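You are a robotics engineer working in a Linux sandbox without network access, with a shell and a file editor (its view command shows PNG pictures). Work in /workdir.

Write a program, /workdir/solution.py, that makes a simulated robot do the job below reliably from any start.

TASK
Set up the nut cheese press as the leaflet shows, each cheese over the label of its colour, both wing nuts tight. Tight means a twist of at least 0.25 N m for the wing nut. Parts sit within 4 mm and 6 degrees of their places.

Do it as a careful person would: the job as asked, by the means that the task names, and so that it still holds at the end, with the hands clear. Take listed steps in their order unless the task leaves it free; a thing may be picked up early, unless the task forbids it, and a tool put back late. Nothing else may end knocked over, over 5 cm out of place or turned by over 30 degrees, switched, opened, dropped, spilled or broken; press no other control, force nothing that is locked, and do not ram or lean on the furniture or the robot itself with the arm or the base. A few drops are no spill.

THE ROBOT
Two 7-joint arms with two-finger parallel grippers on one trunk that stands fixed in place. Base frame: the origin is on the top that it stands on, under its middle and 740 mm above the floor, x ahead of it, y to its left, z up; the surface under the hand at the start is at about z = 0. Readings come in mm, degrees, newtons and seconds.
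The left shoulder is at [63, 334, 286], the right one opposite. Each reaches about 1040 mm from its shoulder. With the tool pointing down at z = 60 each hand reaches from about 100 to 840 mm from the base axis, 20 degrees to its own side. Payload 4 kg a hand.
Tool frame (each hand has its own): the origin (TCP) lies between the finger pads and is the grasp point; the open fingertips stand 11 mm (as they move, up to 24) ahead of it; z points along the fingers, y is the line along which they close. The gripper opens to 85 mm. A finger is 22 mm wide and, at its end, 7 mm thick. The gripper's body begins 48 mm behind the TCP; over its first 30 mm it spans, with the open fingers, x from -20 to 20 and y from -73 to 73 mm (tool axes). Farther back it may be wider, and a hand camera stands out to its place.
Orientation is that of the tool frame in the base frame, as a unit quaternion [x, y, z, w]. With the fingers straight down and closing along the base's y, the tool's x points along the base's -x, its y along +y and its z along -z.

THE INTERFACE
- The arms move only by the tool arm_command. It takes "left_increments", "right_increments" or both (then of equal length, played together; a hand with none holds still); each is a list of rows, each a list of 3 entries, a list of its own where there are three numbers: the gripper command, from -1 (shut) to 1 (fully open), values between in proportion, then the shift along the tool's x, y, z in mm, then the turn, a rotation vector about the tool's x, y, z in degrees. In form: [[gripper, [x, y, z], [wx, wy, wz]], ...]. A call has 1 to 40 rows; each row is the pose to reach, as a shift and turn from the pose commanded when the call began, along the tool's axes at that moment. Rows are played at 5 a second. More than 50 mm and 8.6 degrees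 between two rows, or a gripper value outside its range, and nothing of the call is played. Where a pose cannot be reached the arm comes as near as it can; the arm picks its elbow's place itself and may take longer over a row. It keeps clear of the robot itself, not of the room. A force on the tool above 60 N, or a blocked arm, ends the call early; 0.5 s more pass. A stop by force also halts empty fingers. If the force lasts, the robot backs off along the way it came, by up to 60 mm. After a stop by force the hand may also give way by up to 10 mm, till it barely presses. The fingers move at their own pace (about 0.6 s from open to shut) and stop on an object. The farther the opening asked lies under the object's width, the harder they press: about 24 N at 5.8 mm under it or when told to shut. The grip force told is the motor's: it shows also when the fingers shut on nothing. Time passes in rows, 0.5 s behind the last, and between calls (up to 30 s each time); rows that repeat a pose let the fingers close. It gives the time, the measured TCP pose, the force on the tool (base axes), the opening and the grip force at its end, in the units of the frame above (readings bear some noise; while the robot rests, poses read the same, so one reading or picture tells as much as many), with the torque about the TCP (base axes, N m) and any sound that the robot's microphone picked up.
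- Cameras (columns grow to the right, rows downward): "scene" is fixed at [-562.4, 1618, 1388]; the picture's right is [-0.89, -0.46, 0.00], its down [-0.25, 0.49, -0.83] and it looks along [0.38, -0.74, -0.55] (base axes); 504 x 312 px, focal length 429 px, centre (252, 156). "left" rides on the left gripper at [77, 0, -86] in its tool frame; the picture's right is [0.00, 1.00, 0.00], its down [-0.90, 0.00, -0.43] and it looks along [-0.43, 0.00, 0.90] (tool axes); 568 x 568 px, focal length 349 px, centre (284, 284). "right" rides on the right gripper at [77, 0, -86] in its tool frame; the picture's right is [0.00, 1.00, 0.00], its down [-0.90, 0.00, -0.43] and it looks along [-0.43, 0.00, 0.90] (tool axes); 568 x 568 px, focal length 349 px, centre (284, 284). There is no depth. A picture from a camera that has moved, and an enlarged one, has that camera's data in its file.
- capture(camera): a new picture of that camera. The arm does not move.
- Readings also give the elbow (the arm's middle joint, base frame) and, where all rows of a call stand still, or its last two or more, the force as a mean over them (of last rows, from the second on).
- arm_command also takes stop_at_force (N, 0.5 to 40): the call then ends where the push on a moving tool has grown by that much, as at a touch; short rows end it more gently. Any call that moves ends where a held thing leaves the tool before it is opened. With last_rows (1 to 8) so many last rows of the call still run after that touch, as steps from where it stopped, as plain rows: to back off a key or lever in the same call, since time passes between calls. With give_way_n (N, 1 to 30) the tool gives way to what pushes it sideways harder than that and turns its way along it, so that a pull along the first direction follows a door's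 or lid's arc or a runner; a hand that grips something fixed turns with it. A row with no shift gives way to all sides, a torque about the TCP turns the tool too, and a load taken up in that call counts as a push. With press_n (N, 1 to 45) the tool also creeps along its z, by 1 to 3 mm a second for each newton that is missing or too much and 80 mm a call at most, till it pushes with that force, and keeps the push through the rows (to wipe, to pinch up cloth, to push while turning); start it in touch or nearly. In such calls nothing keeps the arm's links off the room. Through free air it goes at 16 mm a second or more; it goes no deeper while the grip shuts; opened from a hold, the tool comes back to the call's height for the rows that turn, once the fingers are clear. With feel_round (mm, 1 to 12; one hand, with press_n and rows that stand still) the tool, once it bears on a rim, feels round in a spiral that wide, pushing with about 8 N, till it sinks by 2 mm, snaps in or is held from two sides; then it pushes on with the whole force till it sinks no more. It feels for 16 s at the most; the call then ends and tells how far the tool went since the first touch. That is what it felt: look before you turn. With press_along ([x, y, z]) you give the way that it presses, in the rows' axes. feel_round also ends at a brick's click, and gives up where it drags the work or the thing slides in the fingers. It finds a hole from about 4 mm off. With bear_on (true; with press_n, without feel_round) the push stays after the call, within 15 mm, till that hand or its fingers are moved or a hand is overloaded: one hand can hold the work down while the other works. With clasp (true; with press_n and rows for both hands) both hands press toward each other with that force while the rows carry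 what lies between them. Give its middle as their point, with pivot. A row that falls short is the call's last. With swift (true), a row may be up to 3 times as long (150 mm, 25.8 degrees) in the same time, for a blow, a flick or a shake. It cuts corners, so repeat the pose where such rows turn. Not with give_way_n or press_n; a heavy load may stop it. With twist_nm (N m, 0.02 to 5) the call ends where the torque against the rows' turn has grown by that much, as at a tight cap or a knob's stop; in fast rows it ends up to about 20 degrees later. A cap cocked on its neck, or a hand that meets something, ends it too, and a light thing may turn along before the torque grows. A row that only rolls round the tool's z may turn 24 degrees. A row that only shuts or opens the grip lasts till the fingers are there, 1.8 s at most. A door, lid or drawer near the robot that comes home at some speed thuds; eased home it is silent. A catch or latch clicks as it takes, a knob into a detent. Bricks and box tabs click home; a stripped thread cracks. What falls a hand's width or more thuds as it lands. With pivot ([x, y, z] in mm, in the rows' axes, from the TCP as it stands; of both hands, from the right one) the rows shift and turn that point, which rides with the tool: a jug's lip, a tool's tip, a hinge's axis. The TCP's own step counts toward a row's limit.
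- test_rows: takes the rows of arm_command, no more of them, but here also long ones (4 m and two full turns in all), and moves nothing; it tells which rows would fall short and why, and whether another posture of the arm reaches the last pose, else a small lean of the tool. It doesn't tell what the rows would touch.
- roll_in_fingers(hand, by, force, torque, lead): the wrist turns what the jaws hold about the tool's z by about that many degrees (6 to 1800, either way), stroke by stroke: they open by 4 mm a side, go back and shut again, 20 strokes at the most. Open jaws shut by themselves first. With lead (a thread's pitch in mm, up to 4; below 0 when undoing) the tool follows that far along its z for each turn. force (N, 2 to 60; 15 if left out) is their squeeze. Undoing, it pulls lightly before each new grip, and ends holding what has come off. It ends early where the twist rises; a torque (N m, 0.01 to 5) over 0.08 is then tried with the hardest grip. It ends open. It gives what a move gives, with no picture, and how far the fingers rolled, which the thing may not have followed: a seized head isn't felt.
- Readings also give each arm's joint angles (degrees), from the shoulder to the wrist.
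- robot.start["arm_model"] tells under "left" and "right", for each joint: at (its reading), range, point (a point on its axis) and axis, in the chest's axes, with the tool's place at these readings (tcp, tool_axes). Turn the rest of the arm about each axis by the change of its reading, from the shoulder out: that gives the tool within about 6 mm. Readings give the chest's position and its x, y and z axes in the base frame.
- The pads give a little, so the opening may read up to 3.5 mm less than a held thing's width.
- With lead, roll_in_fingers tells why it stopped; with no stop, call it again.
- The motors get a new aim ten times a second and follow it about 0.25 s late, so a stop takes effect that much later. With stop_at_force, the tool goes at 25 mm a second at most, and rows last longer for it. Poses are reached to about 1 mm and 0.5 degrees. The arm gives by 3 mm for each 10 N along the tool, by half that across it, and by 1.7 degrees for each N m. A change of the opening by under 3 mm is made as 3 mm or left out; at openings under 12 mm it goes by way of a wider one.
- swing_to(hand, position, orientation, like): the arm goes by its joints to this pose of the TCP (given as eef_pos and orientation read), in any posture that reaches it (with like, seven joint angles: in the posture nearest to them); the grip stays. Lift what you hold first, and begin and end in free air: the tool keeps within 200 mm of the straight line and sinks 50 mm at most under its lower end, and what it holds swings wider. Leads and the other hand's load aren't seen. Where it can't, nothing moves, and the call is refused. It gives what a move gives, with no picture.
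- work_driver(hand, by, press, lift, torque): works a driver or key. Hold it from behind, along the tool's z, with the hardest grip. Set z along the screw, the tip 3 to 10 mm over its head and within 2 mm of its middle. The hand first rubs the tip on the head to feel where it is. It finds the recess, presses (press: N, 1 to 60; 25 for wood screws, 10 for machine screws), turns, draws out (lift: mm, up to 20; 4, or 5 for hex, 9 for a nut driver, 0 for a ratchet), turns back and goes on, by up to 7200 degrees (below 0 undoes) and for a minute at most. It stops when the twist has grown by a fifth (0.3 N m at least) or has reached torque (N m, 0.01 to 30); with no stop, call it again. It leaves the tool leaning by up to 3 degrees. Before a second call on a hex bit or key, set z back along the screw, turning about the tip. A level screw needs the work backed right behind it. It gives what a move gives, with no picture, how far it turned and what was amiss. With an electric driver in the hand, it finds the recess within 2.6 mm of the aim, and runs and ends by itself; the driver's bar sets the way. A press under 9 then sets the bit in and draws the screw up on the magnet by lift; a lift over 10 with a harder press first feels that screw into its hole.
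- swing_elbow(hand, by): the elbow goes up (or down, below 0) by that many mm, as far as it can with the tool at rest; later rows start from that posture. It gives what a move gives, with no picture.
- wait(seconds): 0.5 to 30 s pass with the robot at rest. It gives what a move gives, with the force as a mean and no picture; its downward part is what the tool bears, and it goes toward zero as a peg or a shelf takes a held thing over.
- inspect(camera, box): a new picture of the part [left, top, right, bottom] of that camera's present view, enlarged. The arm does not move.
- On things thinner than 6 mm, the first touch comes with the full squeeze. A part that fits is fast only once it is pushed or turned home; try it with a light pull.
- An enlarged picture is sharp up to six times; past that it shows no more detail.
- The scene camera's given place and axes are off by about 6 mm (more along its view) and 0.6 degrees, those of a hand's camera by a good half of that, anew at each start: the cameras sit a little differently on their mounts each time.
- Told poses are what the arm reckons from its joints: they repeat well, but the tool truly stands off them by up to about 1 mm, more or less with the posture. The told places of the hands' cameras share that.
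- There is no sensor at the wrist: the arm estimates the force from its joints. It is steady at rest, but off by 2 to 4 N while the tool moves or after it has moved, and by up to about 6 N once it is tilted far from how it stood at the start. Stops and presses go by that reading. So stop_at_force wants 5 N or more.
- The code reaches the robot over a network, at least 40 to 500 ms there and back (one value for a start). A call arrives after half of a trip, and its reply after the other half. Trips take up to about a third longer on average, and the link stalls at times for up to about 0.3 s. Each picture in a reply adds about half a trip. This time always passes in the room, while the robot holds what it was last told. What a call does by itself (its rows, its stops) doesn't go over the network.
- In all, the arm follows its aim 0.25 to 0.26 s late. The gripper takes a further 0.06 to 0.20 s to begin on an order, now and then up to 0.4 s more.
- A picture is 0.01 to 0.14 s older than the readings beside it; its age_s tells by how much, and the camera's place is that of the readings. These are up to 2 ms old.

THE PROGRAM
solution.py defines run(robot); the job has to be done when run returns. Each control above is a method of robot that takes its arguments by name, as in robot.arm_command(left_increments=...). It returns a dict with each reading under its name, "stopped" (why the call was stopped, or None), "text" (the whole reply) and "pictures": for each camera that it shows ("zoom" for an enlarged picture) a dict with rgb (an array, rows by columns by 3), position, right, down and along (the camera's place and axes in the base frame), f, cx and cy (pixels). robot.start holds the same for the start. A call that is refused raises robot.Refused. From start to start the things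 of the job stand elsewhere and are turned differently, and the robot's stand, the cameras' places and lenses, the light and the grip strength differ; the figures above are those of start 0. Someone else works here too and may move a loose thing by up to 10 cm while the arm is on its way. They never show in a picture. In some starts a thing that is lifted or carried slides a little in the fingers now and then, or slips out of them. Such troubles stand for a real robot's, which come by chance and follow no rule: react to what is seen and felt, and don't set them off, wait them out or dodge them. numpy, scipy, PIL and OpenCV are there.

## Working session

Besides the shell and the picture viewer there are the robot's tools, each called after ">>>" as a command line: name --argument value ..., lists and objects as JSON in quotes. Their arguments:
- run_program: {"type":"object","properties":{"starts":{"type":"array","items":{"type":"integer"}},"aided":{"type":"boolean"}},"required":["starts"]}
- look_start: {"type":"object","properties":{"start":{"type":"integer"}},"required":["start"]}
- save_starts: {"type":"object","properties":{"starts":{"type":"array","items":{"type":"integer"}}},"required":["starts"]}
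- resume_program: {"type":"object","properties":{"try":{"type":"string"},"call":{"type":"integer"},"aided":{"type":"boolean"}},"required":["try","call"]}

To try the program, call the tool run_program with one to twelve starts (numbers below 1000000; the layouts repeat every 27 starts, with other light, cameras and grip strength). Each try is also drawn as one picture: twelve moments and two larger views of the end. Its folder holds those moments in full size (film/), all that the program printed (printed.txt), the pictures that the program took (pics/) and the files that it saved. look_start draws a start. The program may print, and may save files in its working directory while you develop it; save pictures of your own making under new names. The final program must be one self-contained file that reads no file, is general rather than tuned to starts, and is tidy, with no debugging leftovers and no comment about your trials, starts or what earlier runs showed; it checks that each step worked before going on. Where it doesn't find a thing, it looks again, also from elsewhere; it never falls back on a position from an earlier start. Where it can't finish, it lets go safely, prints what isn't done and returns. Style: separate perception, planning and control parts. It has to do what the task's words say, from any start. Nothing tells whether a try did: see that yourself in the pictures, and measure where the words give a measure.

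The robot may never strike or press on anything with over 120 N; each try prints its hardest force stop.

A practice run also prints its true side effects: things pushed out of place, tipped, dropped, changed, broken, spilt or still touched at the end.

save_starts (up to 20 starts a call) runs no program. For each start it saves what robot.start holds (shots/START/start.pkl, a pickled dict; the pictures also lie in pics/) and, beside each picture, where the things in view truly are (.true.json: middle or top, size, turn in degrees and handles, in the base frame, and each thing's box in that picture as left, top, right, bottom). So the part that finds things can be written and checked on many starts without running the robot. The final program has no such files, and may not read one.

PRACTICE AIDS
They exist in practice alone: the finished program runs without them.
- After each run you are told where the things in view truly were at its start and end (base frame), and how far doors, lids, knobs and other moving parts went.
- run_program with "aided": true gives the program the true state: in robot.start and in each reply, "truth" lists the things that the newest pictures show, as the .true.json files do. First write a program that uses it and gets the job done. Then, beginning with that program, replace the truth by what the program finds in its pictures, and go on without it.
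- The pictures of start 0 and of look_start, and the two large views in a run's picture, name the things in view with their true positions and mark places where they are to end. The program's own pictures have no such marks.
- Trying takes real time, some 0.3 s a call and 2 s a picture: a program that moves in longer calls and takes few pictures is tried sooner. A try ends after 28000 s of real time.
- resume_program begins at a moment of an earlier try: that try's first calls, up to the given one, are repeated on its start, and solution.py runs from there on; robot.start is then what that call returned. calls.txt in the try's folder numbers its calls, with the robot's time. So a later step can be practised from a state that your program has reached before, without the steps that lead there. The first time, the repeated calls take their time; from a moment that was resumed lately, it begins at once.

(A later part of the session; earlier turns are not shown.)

```bash
cd /workdir; cat dev/src/1_geometry.py dev/src/2_shapes.py
```

```text
"""Set up the nut cheese press.

The parts go on in the leaflet's order: drip pan, drain plates, moulds, cheeses (each over its label),
plungers, bar, springs and wing nuts.  The program has five sections:

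  shapes      the geometry of the parts and of the hand
  perception  finds the parts by fitting their edges to the hand cameras' pictures
  planning    chooses grasps and paths on a height map of what has been found
  control     moves the arms, with guarded approaches
  job         the steps of the leaflet, each checked before the next begins

Lengths are in mm, angles in degrees, poses are 4 x 4 matrices in the base frame.
"""
import collections
import contextlib
import functools
import itertools

import cv2
import numpy as np
from scipy.linalg import block_diag
from scipy.optimize import linear_sum_assignment
from scipy.spatial import cKDTree
from scipy.spatial.transform import Rotation

UP = np.array([0.0, 0.0, 1.0])


def rigid(position=(0, 0, 0), turn=(0, 0, 0)):
    """The pose with this position and rotation vector."""
    pose = np.eye(4)
    pose[:3, :3] = cv2.Rodrigues(np.radians(np.asarray(turn, float)))[0]
    pose[:3, 3] = position
    return pose


def inverse(pose):
    return np.linalg.inv(pose)


def apply(pose, points):
    return np.asarray(points, float) @ pose[:3, :3].T + pose[:3, 3]


def turn_of(pose):
    return Rotation.from_matrix(pose[:3, :3]).as_rotvec(degrees=True)


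def shifted(pose, by):
    return rigid(by) @ pose


def nudged(pose, by, turn, about=(0, 0, 0)):
    """The pose shifted, and turned in the base frame about one of its own points."""
    pivot = apply(pose, about)
    return rigid(pivot + by, turn) @ rigid(-pivot) @ pose


def bearing(vector):
    return np.degrees(np.arctan2(vector[1], vector[0]))


def levelled(pose):
    """The pose set upright, with the same place and bearing."""
    return rigid(pose[:3, 3], bearing(pose[:3, 0]) * UP)


def wrapped(angle, period=360):
    return (angle + period / 2) % period - period / 2


def lean_of(pose):
    """The angle between the pose's z axis and the vertical."""
    return np.degrees(np.arccos(np.clip(pose[2, 2], -1, 1)))


def righting(pose):
    """The shortest turn that sets the pose upright."""
    return unit(np.cross(pose[:3, 2], UP)) * lean_of(pose)


def unit(vectors):
    return vectors / (np.linalg.norm(vectors, axis=-1, keepdims=True) + 1e-12)


def grid(*axes):
    return np.stack(np.meshgrid(*axes, indexing='ij'), -1).reshape(-1, len(axes))


def spread(reach, step):
    """Evenly spaced values from -reach to reach, zero among them."""
    count = int(np.ceil(reach / step - 1e-9))
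    return np.linspace(-reach, reach, 2 * count + 1)


# ======================================================================================== shapes

class Solid:
    """A profile of (radius, height) corners swept round a rectangular core; with no core it is round.

    `edges` picks the corners that show as edges in a picture, `walls` the upright sides that show
    as outlines of a round solid.
    """
    CELL = 0.25

    def __init__(self, profile, edges=(), walls=(), core=(0, 0), at=(0, 0, 0), turn=(0, 0, 0)):
        self.profile = np.array(profile, float)
        self.edges, self.walls, self.core = edges, walls, np.array(core, float)
        self.pose = rigid(at, turn)
        self.to_local = inverse(self.pose)
        self.low = self.profile.min(0) - 1
        cells = np.round((self.profile - self.low) / self.CELL).astype(np.int32)
        section = np.zeros(cells.max(0)[::-1] + 5, np.uint8)
        cv2.fillPoly(section, [cells], 1)
        section[:, :5] = section[:, 4:5] * (self.profile[:, 0].min() == 0)
        self.section = cv2.erode(section, np.ones((3, 3), np.uint8)) > 0

    def contains(self, points):
        local = apply(self.to_local, points)
        beyond = np.maximum(np.abs(local[:, :2]) - self.core, 0)
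        rows, columns = self.section.shape
        column = np.clip((np.hypot(*beyond.T) - self.low[0]) / self.CELL + 0.5, 0, columns - 1)
        row = np.clip((local[:, 2] - self.low[1]) / self.CELL + 0.5, 0, rows - 1)
        return self.section[row.astype(int), column.astype(int)]

    def loop(self, radius, height, step):
        """Points and tangents of the closed line through one corner of the profile."""
        points, tangents = [], []
        arcs = int(np.ceil(radius * np.pi / 2 / step))
        for quarter, signs in enumerate([(1, 1), (-1, 1), (-1, -1), (1, -1)]):
            corner = self.core * signs
            for angle in (quarter + (np.arange(arcs) + 0.5) / max(arcs, 1)) * np.pi / 2:
                points.append(corner + radius * np.array([np.cos(angle), np.sin(angle)]))
                tangents.append((-np.sin(angle), np.cos(angle)))
            out = np.array([(0, 1), (-1, 0), (0, -1), (1, 0)][quarter])
            along, length = np.array([-out[1], out[0]]), 2 * self.core[quarter % 2]
            count = int(np.ceil(length / step))
            for k in range(count):
                points.append(corner + radius * out + along * length * (k + 0.5) / count)
                tangents.append(along)
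        if not points:
            return np.zeros((0, 3)), np.zeros((0, 3))
        points = np.column_stack([points, np.full(len(points), height)])
        return apply(self.pose, points), np.array(tangents) @ self.pose[:3, :2].T

    def creases(self):
        for radius, height in self.profile[list(self.edges)]:
            yield self.loop(radius, height, np.clip(0.14 * (radius + self.core.max()), 1.2, 5))

    def outlines(self, eye):
        """Points and tangents of the lines where the round walls turn away from the eye."""
        x, y, _ = apply(self.to_local, eye)
        for wall in self.walls:
            (radius, bottom), (_, top) = self.profile[wall:wall + 2]
            if np.hypot(x, y) < 1.5 * radius:
                continue
            count = int(np.clip(abs(top - bottom) / 2.5, 2, 20))
            heights = bottom + (top - bottom) * (np.arange(count) + 0.5) / count
            for side in (-1, 1):
                angle = np.arctan2(y, x) + side * np.arccos(radius / np.hypot(x, y))
                line = grid([radius * np.cos(angle)], [radius * np.sin(angle)], heights)
                yield apply(self.pose, line), np.tile(self.pose[:3, 2], (count, 1))

    def skin(self, step):
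        """Points all over the surface."""
        points = []
        for a, b in zip(self.profile, np.roll(self.profile, -1, 0)):
            for corner in np.linspace(a, b, int(np.linalg.norm(b - a) / step) + 2)[:-1]:
                points.append(self.loop(*corner, step)[0])
        if self.profile[:, 0].min() == 0:
            heights = self.profile[self.profile[:, 0] == 0, 1]
            points.append(apply(self.pose, grid(*(spread(half, step) for half in self.core), heights)))
        return np.vstack(points)


def block(x, y, z, edges=(), rounding=0.5, turn=(0, 0, 0)):
    """A box over three (from, to) ranges, turned about its middle."""
    middle, half = np.mean([x, y, z], 1), np.abs(np.diff([x, y, z])[:, 0]) / 2
    profile = [(0, -half[2]), (rounding, -half[2]), (rounding, half[2]), (0, half[2])]
    return Solid(profile, edges, core=half[:2] - rounding, at=middle, turn=turn)


def line(radius, height, core=(0, 0), at=(0, 0, 0)):
    """An edge with no substance of its own, such as the rim of a hole."""
    return Solid([(radius, height)], edges=[0], core=core, at=at)


class Shape:
    """Solids in one frame, with its origin in the middle of the underside.

    `paint` are points that show its colour, `symmetry` is the turn after which it looks the same (0 if it is
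    round), and `falls` are the rolls in which it can lie when it has tipped over.
    """

    def __init__(self, solids, colour=None, paint=None, symmetry=0, falls=()):
        self.solids, self.colour, self.paint, self.symmetry = solids, colour, paint, symmetry
        self.skin = np.vstack([solid.skin(4.0) for solid in solids])
        self.low, self.high = self.skin.min(0) - 0.5, self.skin.max(0) + 0.5
        self.height = self.skin[:, 2].max()
        self.middle = np.array([0, 0, self.height / 2])
        self.radius = np.hypot(*self.skin[:, :2].T).max()
        self.creases = [crease for solid in solids for crease in solid.creases()]
        rolled = [rigid(turn=(roll, 0, 0)) @ rigid(-self.middle) for roll in (0, *falls)]
        self.rests = [shifted(pose, -apply(pose, self.skin)[:, 2].min() * UP) for pose in rolled]

    def fine_skin(self):
        return np.vstack([solid.skin(1.4) for solid in self.solids])

    def contains(self, points):
        inside = np.all((points > self.low) & (points < self.high), axis=1)
        near = points[inside]
        inside[inside] = np.any([solid.contains(near) for solid in self.solids], axis=0)
        return inside

    def edges(self, eye):
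        lines = self.creases + [outline for solid in self.solids for outline in solid.outlines(eye)]
        return np.vstack([points for points, _ in lines]), np.vstack([tangents for _, tangents in lines])


def ring(radius, height, count=12):
    angles = np.arange(count) * 2 * np.pi / count
    return np.column_stack([radius * np.cos(angles), radius * np.sin(angles), np.full(count, height)])


SLOTS = (-65.5, 0.0, 65.5)      # along the pan: its three rings, and the slab's three labels
RODS = (-116.0, 116.0)          # along the slab
ROD_TOP, BAR_SEAT = 155.5, 101.3
TRAY_FLOOR = 4.0

TRAY = Shape(
    [Solid([(0, 0), (12, 0), (12, 13), (5, 13), (5, TRAY_FLOOR), (0, TRAY_FLOOR)], edges=[2], core=(137, 127.5))],
    'grey', grid(spread(120, 40), spread(120, 40), [TRAY_FLOOR]), symmetry=180)
RAILS = Shape([block((84, 136), (y - 4, y + 4), (TRAY_FLOOR, 16)) for y in (-60, 60)])    # on the bar's tray
SLAB = Shape(
    [Solid([(0, 0), (10, 0), (10, 23.2), (4, 23.2), (4, 19), (0, 19)], edges=[1, 2], core=(120, 42)),
     line(0.5, 22, core=(104.5, 39.5)), line(0.5, 19.1, core=(102.5, 37.5))]
    + [Solid([(0, 19), (7, 19), (7, 26.5), (4, 26.5), (4, 154), (3, ROD_TOP), (0, ROD_TOP)],
             edges=[2, 5], walls=[3], at=(x, 0, 0)) for x in RODS],
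    'grey', grid(spread(90, 30), spread(30, 30), [19]), symmetry=180)
ROD = Shape(
    [Solid([(0, 120), (4, 120), (4, 154), (3, ROD_TOP), (0, ROD_TOP)], edges=[2, 3], walls=[1])],
    'grey', ring(1.5, ROD_TOP))
PAN = Shape(
    [Solid([(0, 0), (6, 0), (7.7, 17.1), (5.4, 17.1), (4, 4), (0, 4)], edges=[2, 3], core=(95, 30))]
    + [Solid([(27.3, 4), (30.3, 4), (30.3, 7.6), (27.3, 7.6)], edges=[2, 3], at=(x, 0, 0)) for x in SLOTS],
    'grey', grid(spread(80, 20), spread(20, 20), [4]), symmetry=180)
PLATE = Shape(
    [Solid([(0, 0), (27, 0), (27, 8), (22.3, 8), (22.3, 12), (20.7, 14), (0, 14)], edges=[1, 2, 3, 4, 5])],
    'blue', np.vstack([ring(19, 14), ring(25, 8), ring(21, 0)]), falls=[180])
MOULD = Shape(
    [Solid([(23, 0), (27, 0), (27, 47.5), (23, 47.5)], edges=[1, 2, 3], walls=[1])],
    'grey', ring(25, 47.5), falls=[90])
CHEESE = Shape(
    [Solid([(0, 0), (19.6, 0), (22.1, 2.8), (22.1, 21.3), (19.6, 24), (0, 24)], edges=[2, 3, 4], walls=[2])],
    'cheese', np.vstack([ring(8, 24), ring(16, 24), ring(12, 0)]), falls=[90])
PLUNGER = Shape(
    [Solid([(0, 0), (21.5, 0), (22.5, 1.2), (22.5, 12.2), (11, 13), (11, 38.2), (10.2, 39.6), (0, 39.6)],
           edges=[2, 3, 4, 6], walls=[2, 4])],
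    'wood', np.vstack([ring(6, 40), ring(18, 13), ring(12, 0)]), falls=[90, 113])
BAR = Shape(
    [Solid([(0, 0), (3, 0), (3, 15.4), (0, 15.4)], edges=[1, 2], core=(126, 13))]
    + [line(4.7, 15.7, at=(x, 0, 0)) for x in RODS],
    'wood', grid(spread(105, 15), spread(10, 10), [16]), symmetry=180)
SPRING = Shape(
    [Solid([(4.9, 1), (8, 1), (8, 28.4), (4.9, 28.4)], edges=[1, 2, 3], walls=[1])],
    'red', ring(6.5, 28.4), falls=[90])
NUT = Shape(
    [Solid([(4.4, 0), (8.8, 0), (8.8, 11.3), (4.4, 11.3)], edges=[1, 2, 3])]
    + [block((7 * side, 21 * side), (-2, 2), (10.5, 17.5), edges=[1, 2], turn=(0, -48 * side, 0))
       for side in (-1, 1)],
    'grey', ring(6.6, 11.3), symmetry=180, falls=[90, 125])


def fingertip(opening):
    """How far the fingertips stand ahead of the TCP: they swing forward as they close."""
    return np.sqrt(57.15 ** 2 - (opening / 2 - 5) ** 2) - 32.1


@functools.lru_cache(maxsize=None)
def hand_shape(opening):
    """The gripper with its wrist and camera, in the tool frame."""
    half, tip = opening / 2, fingertip(opening)
    solids = [block((-20, 20), (-42, 42), (-90, -55), rounding=5),
              Solid([(0, -260), (46, -260), (46, -140), (38, -135), (38, -78), (0, -78)]),
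              block((30, 62), (-13, 13), (-135, -105)), block((62, 100), (-14, 14), (-120, -80)),
              block((-58, -32), (-20, 20), (-125, -85)), block((40, 85), (-45, 45), (-175, -140))]
    for side in (-1, 1):
        def limb(width, inner, outer, back, front):
            return block((-width / 2, width / 2), (side * inner, side * outer), (back, front))

        def link(width, thickness, a, b):
            (y, z), (dy, dz) = np.add(a, b) / 2, np.subtract(b, a)
            length = np.hypot(dy, dz) / 2 + thickness / 3
            return block((-width / 2, width / 2), (side * y - thickness / 2, side * y + thickness / 2),
                         (z - length, z + length), turn=(-side * bearing((dz, dy)), 0, 0))

        solids += [limb(22, half, half + 7.5, tip - 38, tip), limb(15, half + 6, half + 13, tip - 40, tip - 7),
                   limb(27, half + 3, half + 30, tip - 56, tip - 39),
                   link(39, 13, (13, -77), (half + 8, tip - 45)),
                   link(27, 13, (half + 25, tip - 51), (55 + half / 6, 2 * tip - 109))]
    return Shape(solids)
```

```bash
cd /workdir; cat dev/src/5_planning.py dev/src/6_control.py
```

```text
# ====================================================================================== planning

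SHOULDERS = {'left': np.array([60.0, 330.0, 286.0]), 'right': np.array([60.0, -330.0, 286.0])}
UPPER_ARM, FOREARM, WRIST = 420.0, 314.0, 309.5
DOWNWARD = rigid(turn=(0, 180, 0))
CLEARANCE = 17.0
MARGINS = (1.5, 4.5, 7.5, 13.5)

# How a part is held: its width there; the openings to come down with, to let go with and to ask for when squeezing;
# and, best first, the heights of the fingertips on it and the tool's offsets along it, pitches, rolls and depths.
# `spin` turns the hold round the part's axis, and `ease` is the lean from which the part still falls upright.
Grip = collections.namedtuple('Grip', 'width approach release squeeze tips offsets pitches rolls depths spin ease',
                              defaults=[(0,), (0,), (0,), (0,), 0, 0])
PITCHES = (0, 6, -6, 12, -12, 18)
GRIPS = {
    PAN: Grip(76, 85, 85, 69, (5.5, 10), (0, 12, -12), PITCHES[:3]),
    PLATE: Grip(44.6, 56, 50, 40, (8.6,)),
    MOULD: Grip(53, 66, 60, 48, (20, 28), pitches=PITCHES),
    CHEESE: Grip(43.5, 58, 50, 40.3, (7.5, 12), pitches=PITCHES),
    PLUNGER: Grip(22, 36, 32, 17.5, (15.5, 20.5), pitches=PITCHES),
    BAR: Grip(32, 50, 44, 0, (2.5, 7), (-34, -24, 0)),      # off its middle, so that the camera sees a hole
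    SPRING: Grip(16.4, 30, 26, 12.5, (6, 14), pitches=PITCHES[:5]),
    NUT: Grip(17.6, 34, 52, 0, (2.2,)),
}
# A part that has tipped over is taken across its widest place and at a slant, so that the wrist can stand it up.
SLANTS = tuple(sign * pitch for pitch in range(45, 136, 9) for sign in (1, -1))
TIPPED_GRIPS = {
    PLATE: Grip(54, 66, 66, 49, (-6,), pitches=SLANTS, depths=(6, 2), ease=60),
    MOULD: Grip(53, 68, 66, 48, (14,), pitches=SLANTS, depths=(6,), ease=33),
    CHEESE: Grip(43.5, 58, 56, 40.3, (3,), pitches=SLANTS, depths=(6,), ease=42),
    PLUNGER: Grip(45, 60, 58, 40, (-4,), pitches=SLANTS, depths=(5,), ease=42),
    SPRING: Grip(16.4, 32, 26, 12.5, (5,), pitches=SLANTS, depths=(5, 2, -1), ease=15),
    NUT: Grip(41.5, 54, 54, 36, (7,), pitches=SLANTS, depths=(8, 6, 4, 1), spin=90, ease=30),
}


def cramped_grip(shape):
    """How to take an upright part that has little room round it."""
    if shape is PLATE:
        return Grip(54, 63, 63, 49, (2, 4), rolls=(0, 12, -12))
    grip = GRIPS[shape]
    opening = min(85, grip.width + 9)
    return grip._replace(approach=opening, release=opening, rolls=(0, 12, -12),
                         tips=(*grip.tips, shape.height - 5), pitches=(0, 12, -12, 24, -24))


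def hand_pose(stance):
    """The tool's pose for a stance: x, y, z, yaw, and the lean as a turn about x and y."""
    return rigid(stance[:3], (*stance[4:], 0)) @ rigid(turn=stance[3] * UP) @ DOWNWARD


def wrist_from_shoulder(pose, side):
    return pose[:3, 3] - WRIST * pose[:3, 2] - SHOULDERS[side]


def stance_of(pose, side):
    """The stance for a pose, its yaw counted within the one turn that the last joint can make."""
    lean = unit(np.cross(pose[:3, 2], UP)) * (180 - lean_of(pose))
    yaw = bearing((rigid(turn=-lean) @ pose @ DOWNWARD)[:3, 0])
    azimuth = bearing(wrist_from_shoulder(pose, side))
    return np.array([*pose[:3, 3], azimuth + (yaw - azimuth) % 360, *lean[:2]])


def wrist_turn(pose, side):
    """The tool's yaw as the last joint sees it, from 0 to 360."""
    return stance_of(pose, side)[3] - bearing(wrist_from_shoulder(pose, side))


def within_reach(pose, side, spare=0):
    """Whether the arm reaches the pose with its elbow up and in front, and its wrist's joints well within range."""
    wrist = wrist_from_shoulder(pose, side)
    distance = np.linalg.norm(wrist)
    if not 260 + spare < distance < 715 - spare:
        return False
    elevation = (np.arcsin(wrist[2] / distance)
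                 + np.arccos((UPPER_ARM ** 2 + distance ** 2 - FOREARM ** 2) / (2 * UPPER_ARM * distance)))
    elbow = UPPER_ARM * np.array([*np.cos(elevation) * unit(wrist[:2]), np.sin(elevation)])
    x, y, z = unit(wrist - elbow) @ pose[:3, :3]
    return (np.degrees(elevation) < 92 - spare and 12 < np.degrees(np.arccos(z)) < 114 - spare
            and max(abs(bearing((x, y))), abs(wrist_turn(pose, side) - 180)) < 165 - 2 * spare)


def swivel_of(elbow, pose, side):
    """The angle by which the elbow stands out of the upright plane through shoulder and wrist."""
    axis = unit(wrist_from_shoulder(pose, side))
    across = unit(np.cross(UP, axis))
    elbow = elbow - SHOULDERS[side]
    return bearing((elbow @ np.cross(axis, across), elbow @ across))


@functools.lru_cache(maxsize=None)
def hand_points(opening):
    """The points of the hand's skin that can meet something from above."""
    points = hand_shape(opening).skin
    points = points[np.argsort(-points[:, 2])]
    _, lowest = np.unique(np.round(points / (3, 3, 12)), axis=0, return_index=True)
    return points[lowest]


def crowding(terrain, points):
    """A cost for coming straight down to the points: it grows as they near things, and is endless at a touch."""
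    if terrain.rise(points, MARGINS[0]) > 0.5:
        return np.inf
    return sum(weight * np.clip(terrain.rise(points, margin), 0, 25)
               for margin, weight in zip(MARGINS[1:], (1.5, 0.6, 0.2)))


def holds(grip):
    """The ways to hold a part, as poses of the tool in the part's frame, each with its cost."""
    choices = grid(grip.tips, grip.offsets, grip.pitches, grip.rolls, grip.depths)
    costs = np.abs(np.abs(choices) - np.abs(choices[0])) @ (0.5, 0.5, 0.15, 1, 2)
    for (tips, offset, pitch, roll, depth), cost in zip(choices, costs):
        place = rigid((offset, 0, tips + 11 * np.sin(np.radians(abs(pitch)))), (roll, pitch, 0))
        yield rigid(turn=grip.spin * UP) @ place @ DOWNWARD @ rigid((depth - fingertip(grip.width)) * UP), cost


def options(terrain, side, pose, hold, openings, spin):
    """The tool poses that give this hold on a part at this pose, at each step of `spin` round its axis,
    as (cost, yaw, tool pose)."""
    points = np.vstack([hand_points(round(opening)) for opening in openings])
    tools = [pose @ rigid(turn=turn * UP) @ hold for turn in np.arange(0, 360, spin)]
    found = [(crowding(terrain, apply(tool, points)) + 0.1 * (180 - lean_of(tool)), stance_of(tool, side)[3], tool)
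             for tool in tools
             if lean_of(tool) > 115 and within_reach(tool, side, 6) and within_reach(shifted(tool, 70 * UP), side, 6)]
    return [option for option in found if option[0] < np.inf]


def release_options(terrain, side, shape, grip, destination, hold):
    """As `options`, for letting go; it counts against a pose if the hand can come to it only from high above."""
    def climb(tool):
        points = apply(tool, hand_points(round(grip.width))) + 20 * UP
        return min(max(0, *(terrain.rise(points + (way * x, 0, 0), 4.5) for x in (20, 40, 60))) for way in (1, -1))

    if shape is NUT and destination[2, 3] > BAR_SEAT:
        terrain = ROOM
    if grip.ease:
        lean = rigid(turn=unit(np.cross(UP, hold[:3, 2])) * np.clip(160 - lean_of(hold), 0, grip.ease))
        hold = shifted(lean, -apply(lean, shape.skin)[:, 2].min() * UP) @ hold
    spin = 15 if grip.ease else shape.symmetry or 15
    return [(cost + 0.15 * climb(tool), yaw, tool)
            for cost, yaw, tool in options(terrain, side, destination, hold, (grip.width, grip.release), spin)]


def plan_grasp(terrain, side, part, grip, destinations, yaw):
    """The tool pose at which to take the part so that it can be let go at one of the destinations, or None."""
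    best, spin = (np.inf, None), 15 if tipped(part) else part.shape.symmetry or 15
    for hold, effort in sorted(holds(grip), key=lambda option: option[1]):
        if effort >= best[0]:
            break
        grasps = options(terrain, side, part.pose, hold, (grip.width, grip.approach), spin)
        releases = (release_options(terrain, side, part.shape, grip, destination, hold) for destination in destinations)
        for release_cost, release_yaw, _ in grasps and next(filter(None, releases), []):
            for cost, grasp_yaw, tool in grasps:
                total = effort + cost + release_cost + 0.02 * (abs(grasp_yaw - yaw) + abs(release_yaw - grasp_yaw))
                if total < best[0]:
                    best = total, tool
    log('grasp', part.name, best[0], best[1] is not None and stance_of(best[1], side))  #DEV
    return best[1]


def plan_release(terrain, side, shape, grip, destination, hold, yaw):
    """The tool pose at which to let go of a part that is held in this way; None if there is none."""
    return min(release_options(terrain, side, shape, grip, destination, hold),
               key=lambda option: option[0] + 0.02 * abs(option[1] - yaw), default=[None])[-1]


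def free_spots(terrain, part, apart=35):
    """Some upright poses for the part on level places with room round them, the roomy and near ones first."""
    places = sorted(grid(np.arange(210, 500, 12), np.arange(-500, 420, 12)),
                    key=lambda place: np.linalg.norm(place - part.middle[:2]))
    outline, spots = apply(rigid(turn=90 * UP), part.shape.skin) * (1, 1, 0), []
    for margin, place in itertools.product((30, 13.5), places):
        points = outline + (*place, 0)
        floor = terrain.heights[terrain.cells(points)].min()
        if (len(spots) < 10 and floor <= TRAY_FLOOR and terrain.rise(points, margin) < floor + 0.5
                and all(np.linalg.norm(place - spot[:2, 3]) > apart for spot in spots)):
            spots.append(rigid((*place, floor), 90 * UP))
    return spots


def makeshifts(scene, side, part):
    """Yield ways to move a part to a free place, the best first: its pose, a grip, and the poses to leave it in.

    One that has tipped over is stood up, on either end if they are alike.  Where the wrist cannot do that,
    it is first laid down in a direction in which it can.
    """
    shape, pose, terrain = part.shape, part.pose, scene.terrain(part)
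    spots = free_spots(scene.terrain(), part, 70 if tipped(part) else 35)
    if not tipped(part):
        yield pose, GRIPS[shape], spots
        yield pose, cramped_grip(shape), spots
    elif shape in TIPPED_GRIPS:
        grip = TIPPED_GRIPS[shape]
        if shape in (MOULD, CHEESE, SPRING):
            yield pose @ rigid(2 * shape.middle, (180, 0, 0)), grip, spots
        yield pose, grip, spots
        lies = (spot @ rigid(turn=yaw * UP) @ shape.rests[1] for spot in spots for yaw in range(0, 360, 30))
        handy = (lie for lie in lies if plan_grasp(terrain, side, Thing('', shape, lie), grip, spots, 180) is not None)
        yield pose, grip._replace(ease=0), list(itertools.islice(handy, 5))


def between(corners, shift, turn, ease=0):
    """Stances along the corners, at most `shift` and `turn` apart; with `ease` closer at the bends and ends."""
    corners = np.array(corners)
    steps = np.diff(corners, axis=0)
    turn /= 1 + np.abs(corners[:, 4:]).max() / 200
    lengths = np.maximum(np.linalg.norm(steps[:, :3], axis=1) / shift, np.linalg.norm(steps[:, 3:], axis=1) / turn)
    bends = np.linalg.norm(np.diff(np.pad(unit(steps[:, :3]), ((1, 1), (0, 0))), axis=0), axis=1)
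    marks = np.concatenate([[0], np.cumsum(lengths + ease * (bends[:-1] + bends[1:]) / 2)])
    places = np.linspace(0, marks[-1], max(1, int(np.ceil(marks[-1]))) + 1)[1:]
    return np.column_stack([np.interp(places, marks, values) for values in corners.T])


def clear_heights(terrain, stances, points, lowest, narrows):
    """Heights at which the points pass over the terrain at each of the stances, with one hump at the most.

    The margin at the sides shrinks toward both ends, over as many stances as `narrows` says.
    """
    index = np.arange(len(stances))
    margins = np.array(MARGINS)[np.digitize(np.minimum(index, index[::-1]), (1, 2, narrows))]
    heights = [stance[2] + CLEARANCE + terrain.rise(apply(hand_pose(stance), points), margin)
               for stance, margin in zip(stances, margins)]
    heights = np.maximum(heights, lowest)
    heights[[0, -1]] = np.maximum(heights, stances[:, 2])[[0, -1]]
    heights = (heights - 25 * np.maximum(np.abs(index - index[:, None]) - 1, 0)).max(1)
    return np.minimum(np.maximum.accumulate(heights), np.maximum.accumulate(heights[::-1])[::-1])


def detours(first, last):
    """Corners of ways from one stance to another: the straight one, and those by a lane nearer or farther out,
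    on which the hand has done its turning when it leaves the lane."""
    yield np.array([first, last])
    if np.linalg.norm((last - first)[:2]) > 100:
        for x, *parts in grid(np.arange(200, 490, 40), (0, 0.25, 0.5), (0.55, 0.8, 1)):
            plan = np.array([first[:2], *[(x, first[1] + part * (last - first)[1]) for part in parts], last[:2]])
            done = np.concatenate([[0], np.cumsum(np.linalg.norm(np.diff(plan, axis=0), axis=1))])
            yield np.hstack([plan, first[2:] + np.outer(np.minimum(done / done[2], 1), (last - first)[2:])])


def plan_route(terrain, side, start, goal, points, loaded):
    """Tool poses from start to goal, round or over what is in the way.  A load is kept low, in case it should fall.

    `points` are those of the hand and its load, in the tool frame.
    """
    first, last = stance_of(start, side), stance_of(goal, side)
    lowest = (min if loaded else max)(first[2], last[2])
    least, route, pace = np.inf, [], 45
    ways = list(detours(first, last)) if np.linalg.norm((last - first)[[0, 1, 3, 4, 5]]) > 5 else []
    for narrows, risk, step in ((3, 0, 45), (9, 100, 28))[:1 + loaded]:
        for corners in ways:
            cost = risk + np.linalg.norm(np.diff(corners[:, :2], axis=0), axis=1).sum()
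            if cost + 20 > least:
                continue
            stances = np.vstack([first, between(corners * (1, 1, 0, 1, 1, 1), 12, 5)])
            stances[1:, 2], stances[-1, 2] = lowest, last[2]
            stances[:, 2] = clear_heights(terrain, stances, points, lowest, narrows)
            cost += 2 * (stances[:, 2].max() - lowest) + 0.2 * loaded * (stances[:, 2] - lowest).sum()
            if cost + 20 < least:
                cost += 300 * sum(not within_reach(hand_pose(stance), side) for stance in stances[::2])
            if cost + 20 < least:
                least, route, pace = cost, stances, step
    path = [first]
    for stance in (*route, last):
        if np.abs(stance - path[-1]).max() > 0.1 or (stance is last and len(path) == 1):
            path += list(between([path[-1], stance], 15, 8))
    return [hand_pose(stance) for stance in between(path, pace, 8, ease=0.7)]


def viewpoints(terrain, side, point, height, yaw):
    """Two tool poses from which the camera looks down on the point from different sides."""
    poses = [hand_pose([*point[:2] - 25 * np.array([np.cos(np.radians(turn)), np.sin(np.radians(turn))]),
                        height, turn, 0, lean])
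             for lean in (0, 12, -12) for turn in range(0, 360, 30)]
    poses = [shifted(pose, max(0, 20 + terrain.rise(apply(pose, hand_points(85)), 13.5)) * UP) for pose in poses]
    poses = [pose for pose in poses if within_reach(pose, side, 3)]
    chosen = []
    for away in (0, 120)[:len(poses)]:
        chosen.append(min(poses, key=lambda pose: abs(abs(stance_of(pose, side)[3] - yaw) - away)
                          - 2 * lean_of(pose) + pose[2, 3]))
        yaw = stance_of(chosen[-1], side)[3]
    return chosen


# ======================================================================================= control

class Arm:
    """One arm with its gripper and camera.

    `pose` is the tool's measured pose and `aim` the commanded one.  While a part is in the hand, `load` is
    that part, `grip` how it was taken and `hold` the tool's pose in its frame.
    """

    def __init__(self, robot, side):
        self.robot, self.side = robot, side
        self.mount, self.opening, self.aim = np.eye(4), 85.0, np.eye(4)
        self.load = self.grip = self.hold = None
        self.read({**robot.start, 'stopped': None})

    def read(self, reply, pressed=False):
        """Take in the readings.  A touch or a press leaves the commanded pose at the height reached."""
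        def reading(name):
            return np.array(reply[f'{self.side}_{name}'], float)

        self.pose = rigid(reading('eef_pos'), Rotation.from_quat(reading('orientation')).as_rotvec(degrees=True))
        self.width, self.squeeze = float(reading('grip_width')), float(reading('gripper_force'))
        self.force, self.torque, self.elbow = reading('force'), reading('ft_torque'), reading('elbow')
        stopped = reply['stopped'] or ''
        if stopped or pressed:
            self.aim = shifted(self.aim, (self.pose - self.aim)[2, 3] * UP)
        lag = inverse(self.aim) @ self.pose
        if 'measured' in stopped or np.linalg.norm(lag[:3, 3]) > 4.5 or np.linalg.norm(turn_of(lag)) > 1.5:
            self.aim = self.pose.copy()
        if self.load:
            self.load.pose = self.pose @ inverse(self.hold)

    @property
    def yaw(self):
        return stance_of(self.aim, self.side)[3]

    @property
    def holding(self):
        return self.load is not None and -3.5 < self.width - self.grip.width < 4.5 and self.squeeze > 1

    def play(self, poses, openings=None, **guards):
        """Move through the poses, a row each.  Returns why the move was stopped, or None."""
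        openings = np.broadcast_to(self.opening if openings is None else openings, len(poses))
        for first in range(0, len(poses), 40):
            batch = list(zip(poses, openings))[first:first + 40]
            steps = [(inverse(self.aim) @ pose, opening) for pose, opening in batch]
            rows = [[float(opening / 42.5 - 1), step[:3, 3].tolist(), turn_of(step).tolist()]
                    for step, opening in steps]
            reply = self.robot.arm_command(**{f'{self.side}_increments': rows}, **guards)
            self.aim, self.opening = batch[-1]
            log_move(self, reply, len(rows), guards)  #DEV
            self.read(reply, 'press_n' in guards)
            if reply['stopped']:
                return reply['stopped']
        return None

    def line(self, goal, step=45):
        """Poses on the straight way to a goal that is turned but little from the aim."""
        stances = between([stance_of(self.aim, self.side), stance_of(goal, self.side)], step, 8)
        return [hand_pose(stance) for stance in stances]

    def roll(self, by, step, shift=(0, 0, 0), sink=0.0):
        """Poses that shift the tool and then roll it clockwise about its own axis, while it goes on by `sink`."""
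        parts = np.linspace(0, 1, int(np.ceil(abs(by) / step)) + 1)
        return [shifted(self.aim, shift) @ rigid(part * sink * UP, part * by * UP) for part in parts]

    def lower(self, depth, sideways=(0, 0), step=4):
        """Go down gently till something is felt or the depth is reached."""
        above = shifted(self.aim, (*sideways, 0))
        drops = np.linspace(0, depth, max(1, int(np.ceil(depth / step))) + 1)[1:]
        return self.play([shifted(above, -drop * UP) for drop in drops], stop_at_force=7)

    def feel_in(self, force, reach=3):
        """Feel round for the opening that the load has just missed, and push it in."""
        self.play([self.aim] * 2, press_n=force, press_along=(-self.aim[2, :3]).tolist(), feel_round=reach)

    def tug(self):
        """Pull lightly on the load; tell whether it is fast."""
        rest = self.aim
        fast = self.play([shifted(rest, lift * UP) for lift in range(1, 10)], stop_at_force=8) and self.holding
        if fast:
            self.play([rest])
        return bool(fast)

    def close_on(self, part, grip):
        """Shut the fingers on the part; tell whether they hold it."""
        self.play([self.aim], grip.squeeze)
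        hold = inverse(part.pose) @ self.pose
        self.load, self.grip = part, grip
        self.hold = hold @ rigid((0, apply(inverse(hold), part.shape.middle)[1], 0))
        return self.holding

    def let_go(self, lift=55):
        opening, self.load = self.grip.release, None
        self.play([self.aim] + self.line(shifted(self.aim, lift * UP), 20), opening)

    def raise_elbow(self):
        """Keep the elbow from wandering sideways, where the room has a shelf and a camera post."""
        for _ in range(4):
            if abs(swivel_of(self.elbow, self.pose, self.side)) < 18:
                break
            self.read(self.robot.swing_elbow(hand=self.side, by=200))
            log('elbow', swivel_of(self.elbow, self.pose, self.side))  #DEV

    def look(self):
        picture = self.robot.capture(camera=self.side)['pictures'][self.side]
        return View(picture, self.pose, self.width, self.mount)
```

```bash
cd /workdir; sed -n 1,260p dev/src/7_job.py
```

```text
# =========================================================================================== job

class Mishap(Exception):
    """A step went wrong and may be tried again."""


class PressMoved(Mishap):
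    """The press has to be found anew."""


class GiveUp(Exception):
    """The job cannot be finished."""


class Seat(collections.namedtuple('Seat', 'base place entry')):
    """Where a part goes: the part that it is aligned with, its place in that part's frame, and how far above
    that place it first meets its guide."""

    @property
    def pose(self):
        return levelled(self.base.pose @ rigid(self.place))


# Stances from which each hand surveys its side of the counter, further ones for what those don't show,
# the areas that it searches, and what it is to find there.
SURVEYS = {'left': [(450, -10, 280, 0, 0, 10), (270, -20, 200, 0, 0, -10), (410, 280, 265, 90, 0, 0),
                    (385, 290, 200, 170, 0, 0), (350, 280, 135, 250, 0, 0)],
           'right': [(420, -340, 265, 70, 0, 0), (420, -360, 265, 170, 0, 0), (380, -330, 195, 270, 0, 0),
                     (340, -320, 135, 200, 0, 0)]}
SECOND_LOOKS = {'left': [(440, 380, 220, 200, 0, 0), (450, 170, 220, 120, 0, 0), (420, -40, 250, 60, 0, 0),
                         (260, 40, 230, 20, 0, 0)],
                'right': [(450, -440, 200, 150, 0, 0), (450, -220, 200, 230, 0, 0), (430, 0, 250, 290, 0, 0),
                          (260, -90, 230, 330, 0, 0)]}
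AREAS = {'left': [(170, -180), (560, 480)], 'right': [(170, -570), (600, 200)]}
PARTS = {'left': [('drip pan', PAN, 1), ('slab', SLAB, 1), ('drain plate', PLATE, 3), ('mould', MOULD, 3)],
         'right': [('bar', BAR, 1), ('plunger', PLUNGER, 3), ('cheese', CHEESE, 3), ('spring', SPRING, 2),
                   ('wing nut', NUT, 2)]}

# Before a part goes on a rod it is held to one side, so that the camera sees the rod's end.
ASIDE = {BAR: (0, 34, 0), SPRING: (-8, 12, -8), NUT: (-8, 14, -8)}
NUT_START, PITCH = 153.7, 1.25
TWIST, PROOF_TWIST = 0.45, 0.35     # N m: to tighten a nut with, and to try it with afterwards


class Job:
    def __init__(self, robot):
        self.left, self.right = Arm(robot, 'left'), Arm(robot, 'right')
        self.scene = Scene()
        self.labels, self.tight = None, []

    @property
    def slab(self):
        return self.scene.press[0]

    # ---- getting about

    def travel(self, arm, goal, opening=None):
        """Take the hand and its load to the goal."""
        other = self.right if arm is self.left else self.left
        if abs(other.pose[1, 3] - goal[1, 3]) < 280 and abs(other.pose[1, 3]) < 370:
            self.park(other)
        opening = arm.opening if opening is None else opening
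        extra = apply(inverse(arm.hold), arm.load.shape.skin) if arm.load else hand_points(round(opening))
        route = plan_route(self.scene.terrain(arm.load), arm.side, arm.aim, goal,
                           np.vstack([hand_points(round(arm.width)), extra]), arm.load is not None)
        stopped = arm.play(route, [arm.opening] * min(2, len(route) - 1) + [opening] * max(1, len(route) - 2))
        if stopped or (arm.load and not arm.holding):
            raise Mishap(stopped or f'the {arm.load.name} slipped out')
        arm.raise_elbow()

    def look_from(self, arm, poses):
        views = []
        for pose in poses:
            self.travel(arm, pose, 85)
            views.append(arm.look())
        return views

    def park(self, arm):
        yaw = np.clip(arm.yaw, 60, 300)
        self.travel(arm, hand_pose((420, 380 * np.sign(SHOULDERS[arm.side][1]), 230, yaw, 0, 0)))

    def arm_for(self, thing):
        """The arm whose side the thing belongs to, unless it lies too far over on the other."""
        on_the_left = any(shape is thing.shape for _, shape, _ in PARTS['left'])
        return self.left if thing.middle[1] > (-150 if on_the_left else 170) else self.right

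    # ---- finding things

    def survey(self):
        """Find all the parts and read the labels."""
        middle_views = []
        for arm, shapes in ((self.left, (PLATE, MOULD)), (self.right, (CHEESE, PLUNGER))):
            arm.raise_elbow()
            area, views = AREAS[arm.side], self.look_from(arm, map(hand_pose, SURVEYS[arm.side]))
            arm.mount = calibrate(views[-4:], shapes, area)
            for view in views:
                view.set_mount(arm.mount)
            middle_views = middle_views or views[:2]
            self.scene.add_tray(views, (370, 300 * np.sign(SHOULDERS[arm.side][1])) + np.array([[-90], [90]]),
                                with_rails=arm is self.right)
            for thorough in (False, True):
                missing = [name for name, shape, count in PARTS[arm.side] if not self.scene.discover(
                    name, shape, count, views + middle_views * (shape is SPRING), area, thorough)]
                if missing and not thorough:
                    views = views[-2:] + self.look_from(arm, map(hand_pose, SECOND_LOOKS[arm.side]))
            if missing:
                raise GiveUp(f'I cannot find every {missing[0]}')
        self.scene.press = self.scene.all(SLAB)
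        self.labels = read_labels(self.slab, middle_views[1:], [])
        if self.labels is None:
            fronts = [hand_pose((*self.slab.middle[:2] - (75, aside), 190, 20, 0, -10)) for aside in (-50, 50)]
            self.labels = read_labels(self.slab, self.look_from(self.left, fronts), self.scene.besides(self.slab))
        log('labels', self.labels, [t.tint for t in self.scene.all(CHEESE)])  #DEV
        if self.labels is None:
            raise GiveUp('I cannot read the labels')

    def outlooks(self, thing):
        """Views in which to search for a thing, each set with the area to search; from near at first, then all over."""
        for height, reach in ((150, 120), (250, 240)):
            arm = self.arm_for(thing)
            poses = viewpoints(self.scene.terrain(), arm.side, thing.middle, thing.middle[2] / 3 + height, arm.yaw)
            if poses:
                yield self.look_from(arm, poses), thing.middle[:2] + np.array([[-reach], [reach]])
        for arm in sorted((self.left, self.right), key=lambda arm: arm is not self.arm_for(thing)):
            for stance in SECOND_LOOKS[arm.side]:
                poses = viewpoints(self.scene.terrain(), arm.side, stance[:2], stance[2], arm.yaw)
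                if poses:
                    yield self.look_from(arm, poses), stance[:2] + np.array([[-160], [160]])

    def relocate(self, thing, seat=None):
        """Look for a thing that is not where it was; tell whether it turns out to sit on the seat."""
        for views, area in self.outlooks(thing):
            if seat and self.scene.sits(thing, seat.pose, views):
                return True
            if self.scene.seek(thing, views, area):
                return False
        raise GiveUp(f'I have lost the {thing.name}')

    def sight_rods(self, arm):
        """Correct the place and the turn of the press from a near view of each rod's end."""
        for end in sorted(apply(self.slab.pose, grid(RODS, [0], [ROD_TOP])), key=lambda end: -end[1]):
            self.travel(arm, hand_pose((*end + 40 * UP, np.clip(arm.yaw, 90, 270), 0, 0)), 85)
            if not self.scene.follow_rod(arm.look()):
                self.relocate(self.slab)

    def sight(self, seat, part, view):
        """Correct the place of the seat from a picture of it; a long part in the hand hides too much for fine work.

        The part that bears the seat has some play, so the aim is drawn a little toward its due place on the slab.
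        """
        if part.shape in ASIDE and self.scene.follow_rod(view):
            return
        slab_seen = self.scene.follow(self.slab, [view], trust=3 * (part.shape in (PAN, BAR)))
        due = seat.pose
        if seat.base is not self.slab and self.scene.follow(seat.base, [view]):
            pull = 0.7 * slab_seen * (due - seat.pose)[:3, 3]
            self.scene.move(self.slab, shifted(self.slab.pose, unit(pull) * min(np.linalg.norm(pull), 0.8)))
        elif not slab_seen:
            raise PressMoved('the press is not where it was')

    # ---- taking and placing

    def take(self, arm, part, grip, destinations):
        """Grasp the part so that it can be let go at one of the destinations; tell whether there is room for that."""
        for _ in range(4):
            terrain = ROOM if part in self.scene.press else self.scene.terrain(part)
            tool = plan_grasp(terrain, arm.side, part, grip, destinations, arm.yaw)
            if tool is None:
                return False
            hold, before = inverse(part.pose) @ tool, part.middle
            self.travel(arm, shifted(tool, max(60, part.shape.radius) * UP), grip.approach)
            view = arm.look()
            if not self.scene.follow(part, [view]):
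                raise (PressMoved if part in self.scene.press else Mishap)(f'the {part.name} is not where it was')
            strays = self.scene.strays(view)
            for stray in strays:
                self.relocate(stray)
            if not strays and np.linalg.norm(part.middle - before) < 3:
                break
        else:
            raise Mishap('things do not stay in their places')
        tool = part.pose @ hold
        gap = (tool - arm.pose)[:3, 3]
        arm.play(arm.line(nudged(arm.aim, gap + 26 * UP, turn_of(tool @ inverse(arm.pose))[2] * UP)))
        gap = (tool - arm.pose)[:3, 3]
        if arm.lower(-gap[2], gap[:2], step=5) and arm.pose[2, 3] > tool[2, 3] + 2:
            raise Mishap(f'the fingers met something at the {part.name}')
        if not arm.close_on(part, grip):
            raise Mishap(f'the fingers missed the {part.name}')
        return True

    def look_at_load(self, arm):
        """See how the load sits in the fingers.  Returns the view."""
        part, view = arm.load, arm.look()
        if not arm.holding:
            raise Mishap(f'the {part.name} slipped out')
        seen = as_held(part, view, self.scene.besides(part))
        log('held', part.name, seen.fit, arm.pose[:3, :3].T @ (seen.middle - part.middle), turn_of(inverse(part.pose) @ seen.pose), truth_gap(seen))  #DEV
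        if seen.fit < 0.3:
            raise Mishap(f'I cannot make out the {part.name} in the fingers')
        part.fit = seen.fit
        if seen.fit > GOOD_FIT:
            part.pose, arm.hold = seen.pose, inverse(seen.pose) @ arm.pose
        return view

    def carry(self, arm, seat):
        """Bring the load upright over its seat, and look at both."""
        part = arm.load
        for _ in range(3 if part.shape in ASIDE else 2):
            destination, yaw = self.release_pose(arm, part, seat), arm.yaw
            if part.shape is NUT:
                yaw = bearing(destination[:3, 3] - SHOULDERS[arm.side]) + 270
            tool = plan_release(self.scene.terrain(part), arm.side, part.shape, arm.grip, destination, arm.hold, yaw)
            if tool is None:
                raise Mishap(f'the {part.name} cannot be set down as it is held')
            above = seat.pose[2, 3] + seat.entry + CLEARANCE - destination[2, 3]
            self.travel(arm, shifted(tool @ rigid(ASIDE.get(part.shape, (0, 0, 0))), above * UP))
            self.sight(seat, part, self.look_at_load(arm))
            if lean_of(part.pose) < (1.2 if part.shape is BAR else 2.5):
                break

    @staticmethod
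    def release_pose(arm, part, seat):
        """Where the part is let go: one that goes into a mould when the fingers are just over the rim, a nut
        turned so that the wrist is free to go on by half a turn."""
        if part.shape is NUT:
            return rigid(seat.pose[:3, 3], (bearing(seat.pose[:3, 3] - SHOULDERS[arm.side]) + 90) * UP)
        if seat.base.shape is MOULD:
            grip = GRIPS[part.shape]
            tips = apply(arm.hold, hand_points(round(grip.width)))[:, 2].min() if arm.load else grip.tips[0]
            return shifted(seat.pose, max(0, seat.entry - tips + 1.5) * UP)
        return seat.pose

    def align(self, arm, seat):
        """Bring the load from over its seat to just above the guide."""
        part = arm.load
        turn = wrapped(bearing(seat.pose[:3, 0]) - bearing(part.pose[:3, 0]), 180) * (part.shape in (PAN, BAR))
        for above in (CLEARANCE, 5)[part.shape not in ASIDE:]:
            arm.play(arm.line(nudged(arm.aim, (seat.pose - part.pose)[:3, 3] + (seat.entry + above) * UP, turn * UP), 20))
            turn = 0
        log('entry', (seat.pose - part.pose)[:3, 3], wrapped(bearing(seat.pose[:3, 0]) - bearing(part.pose[:3, 0]), 180))  #DEV

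    @staticmethod
    def sink(arm, goal, step):
        """Lower the load gently to a pose right under it.  Returns by how much it has stopped short."""
        gap = (goal - arm.load.pose)[:3, 3]
        arm.lower(-gap[2], gap[:2], step)
        log('seat', arm.load.name, (goal - arm.load.pose)[:3, 3], arm.force)  #DEV
        return (arm.load.pose - goal)[2, 3]

    def insert(self, arm, seat, attempt):
        """Lower the load into its guide; tell whether it is in far enough to be let go.

        If it stops short it may have been pushed up in the fingers, so it is looked at and lowered once more.
        """
        part, tolerance = arm.load, min(4, seat.entry / 2.4)

        def is_down():
```

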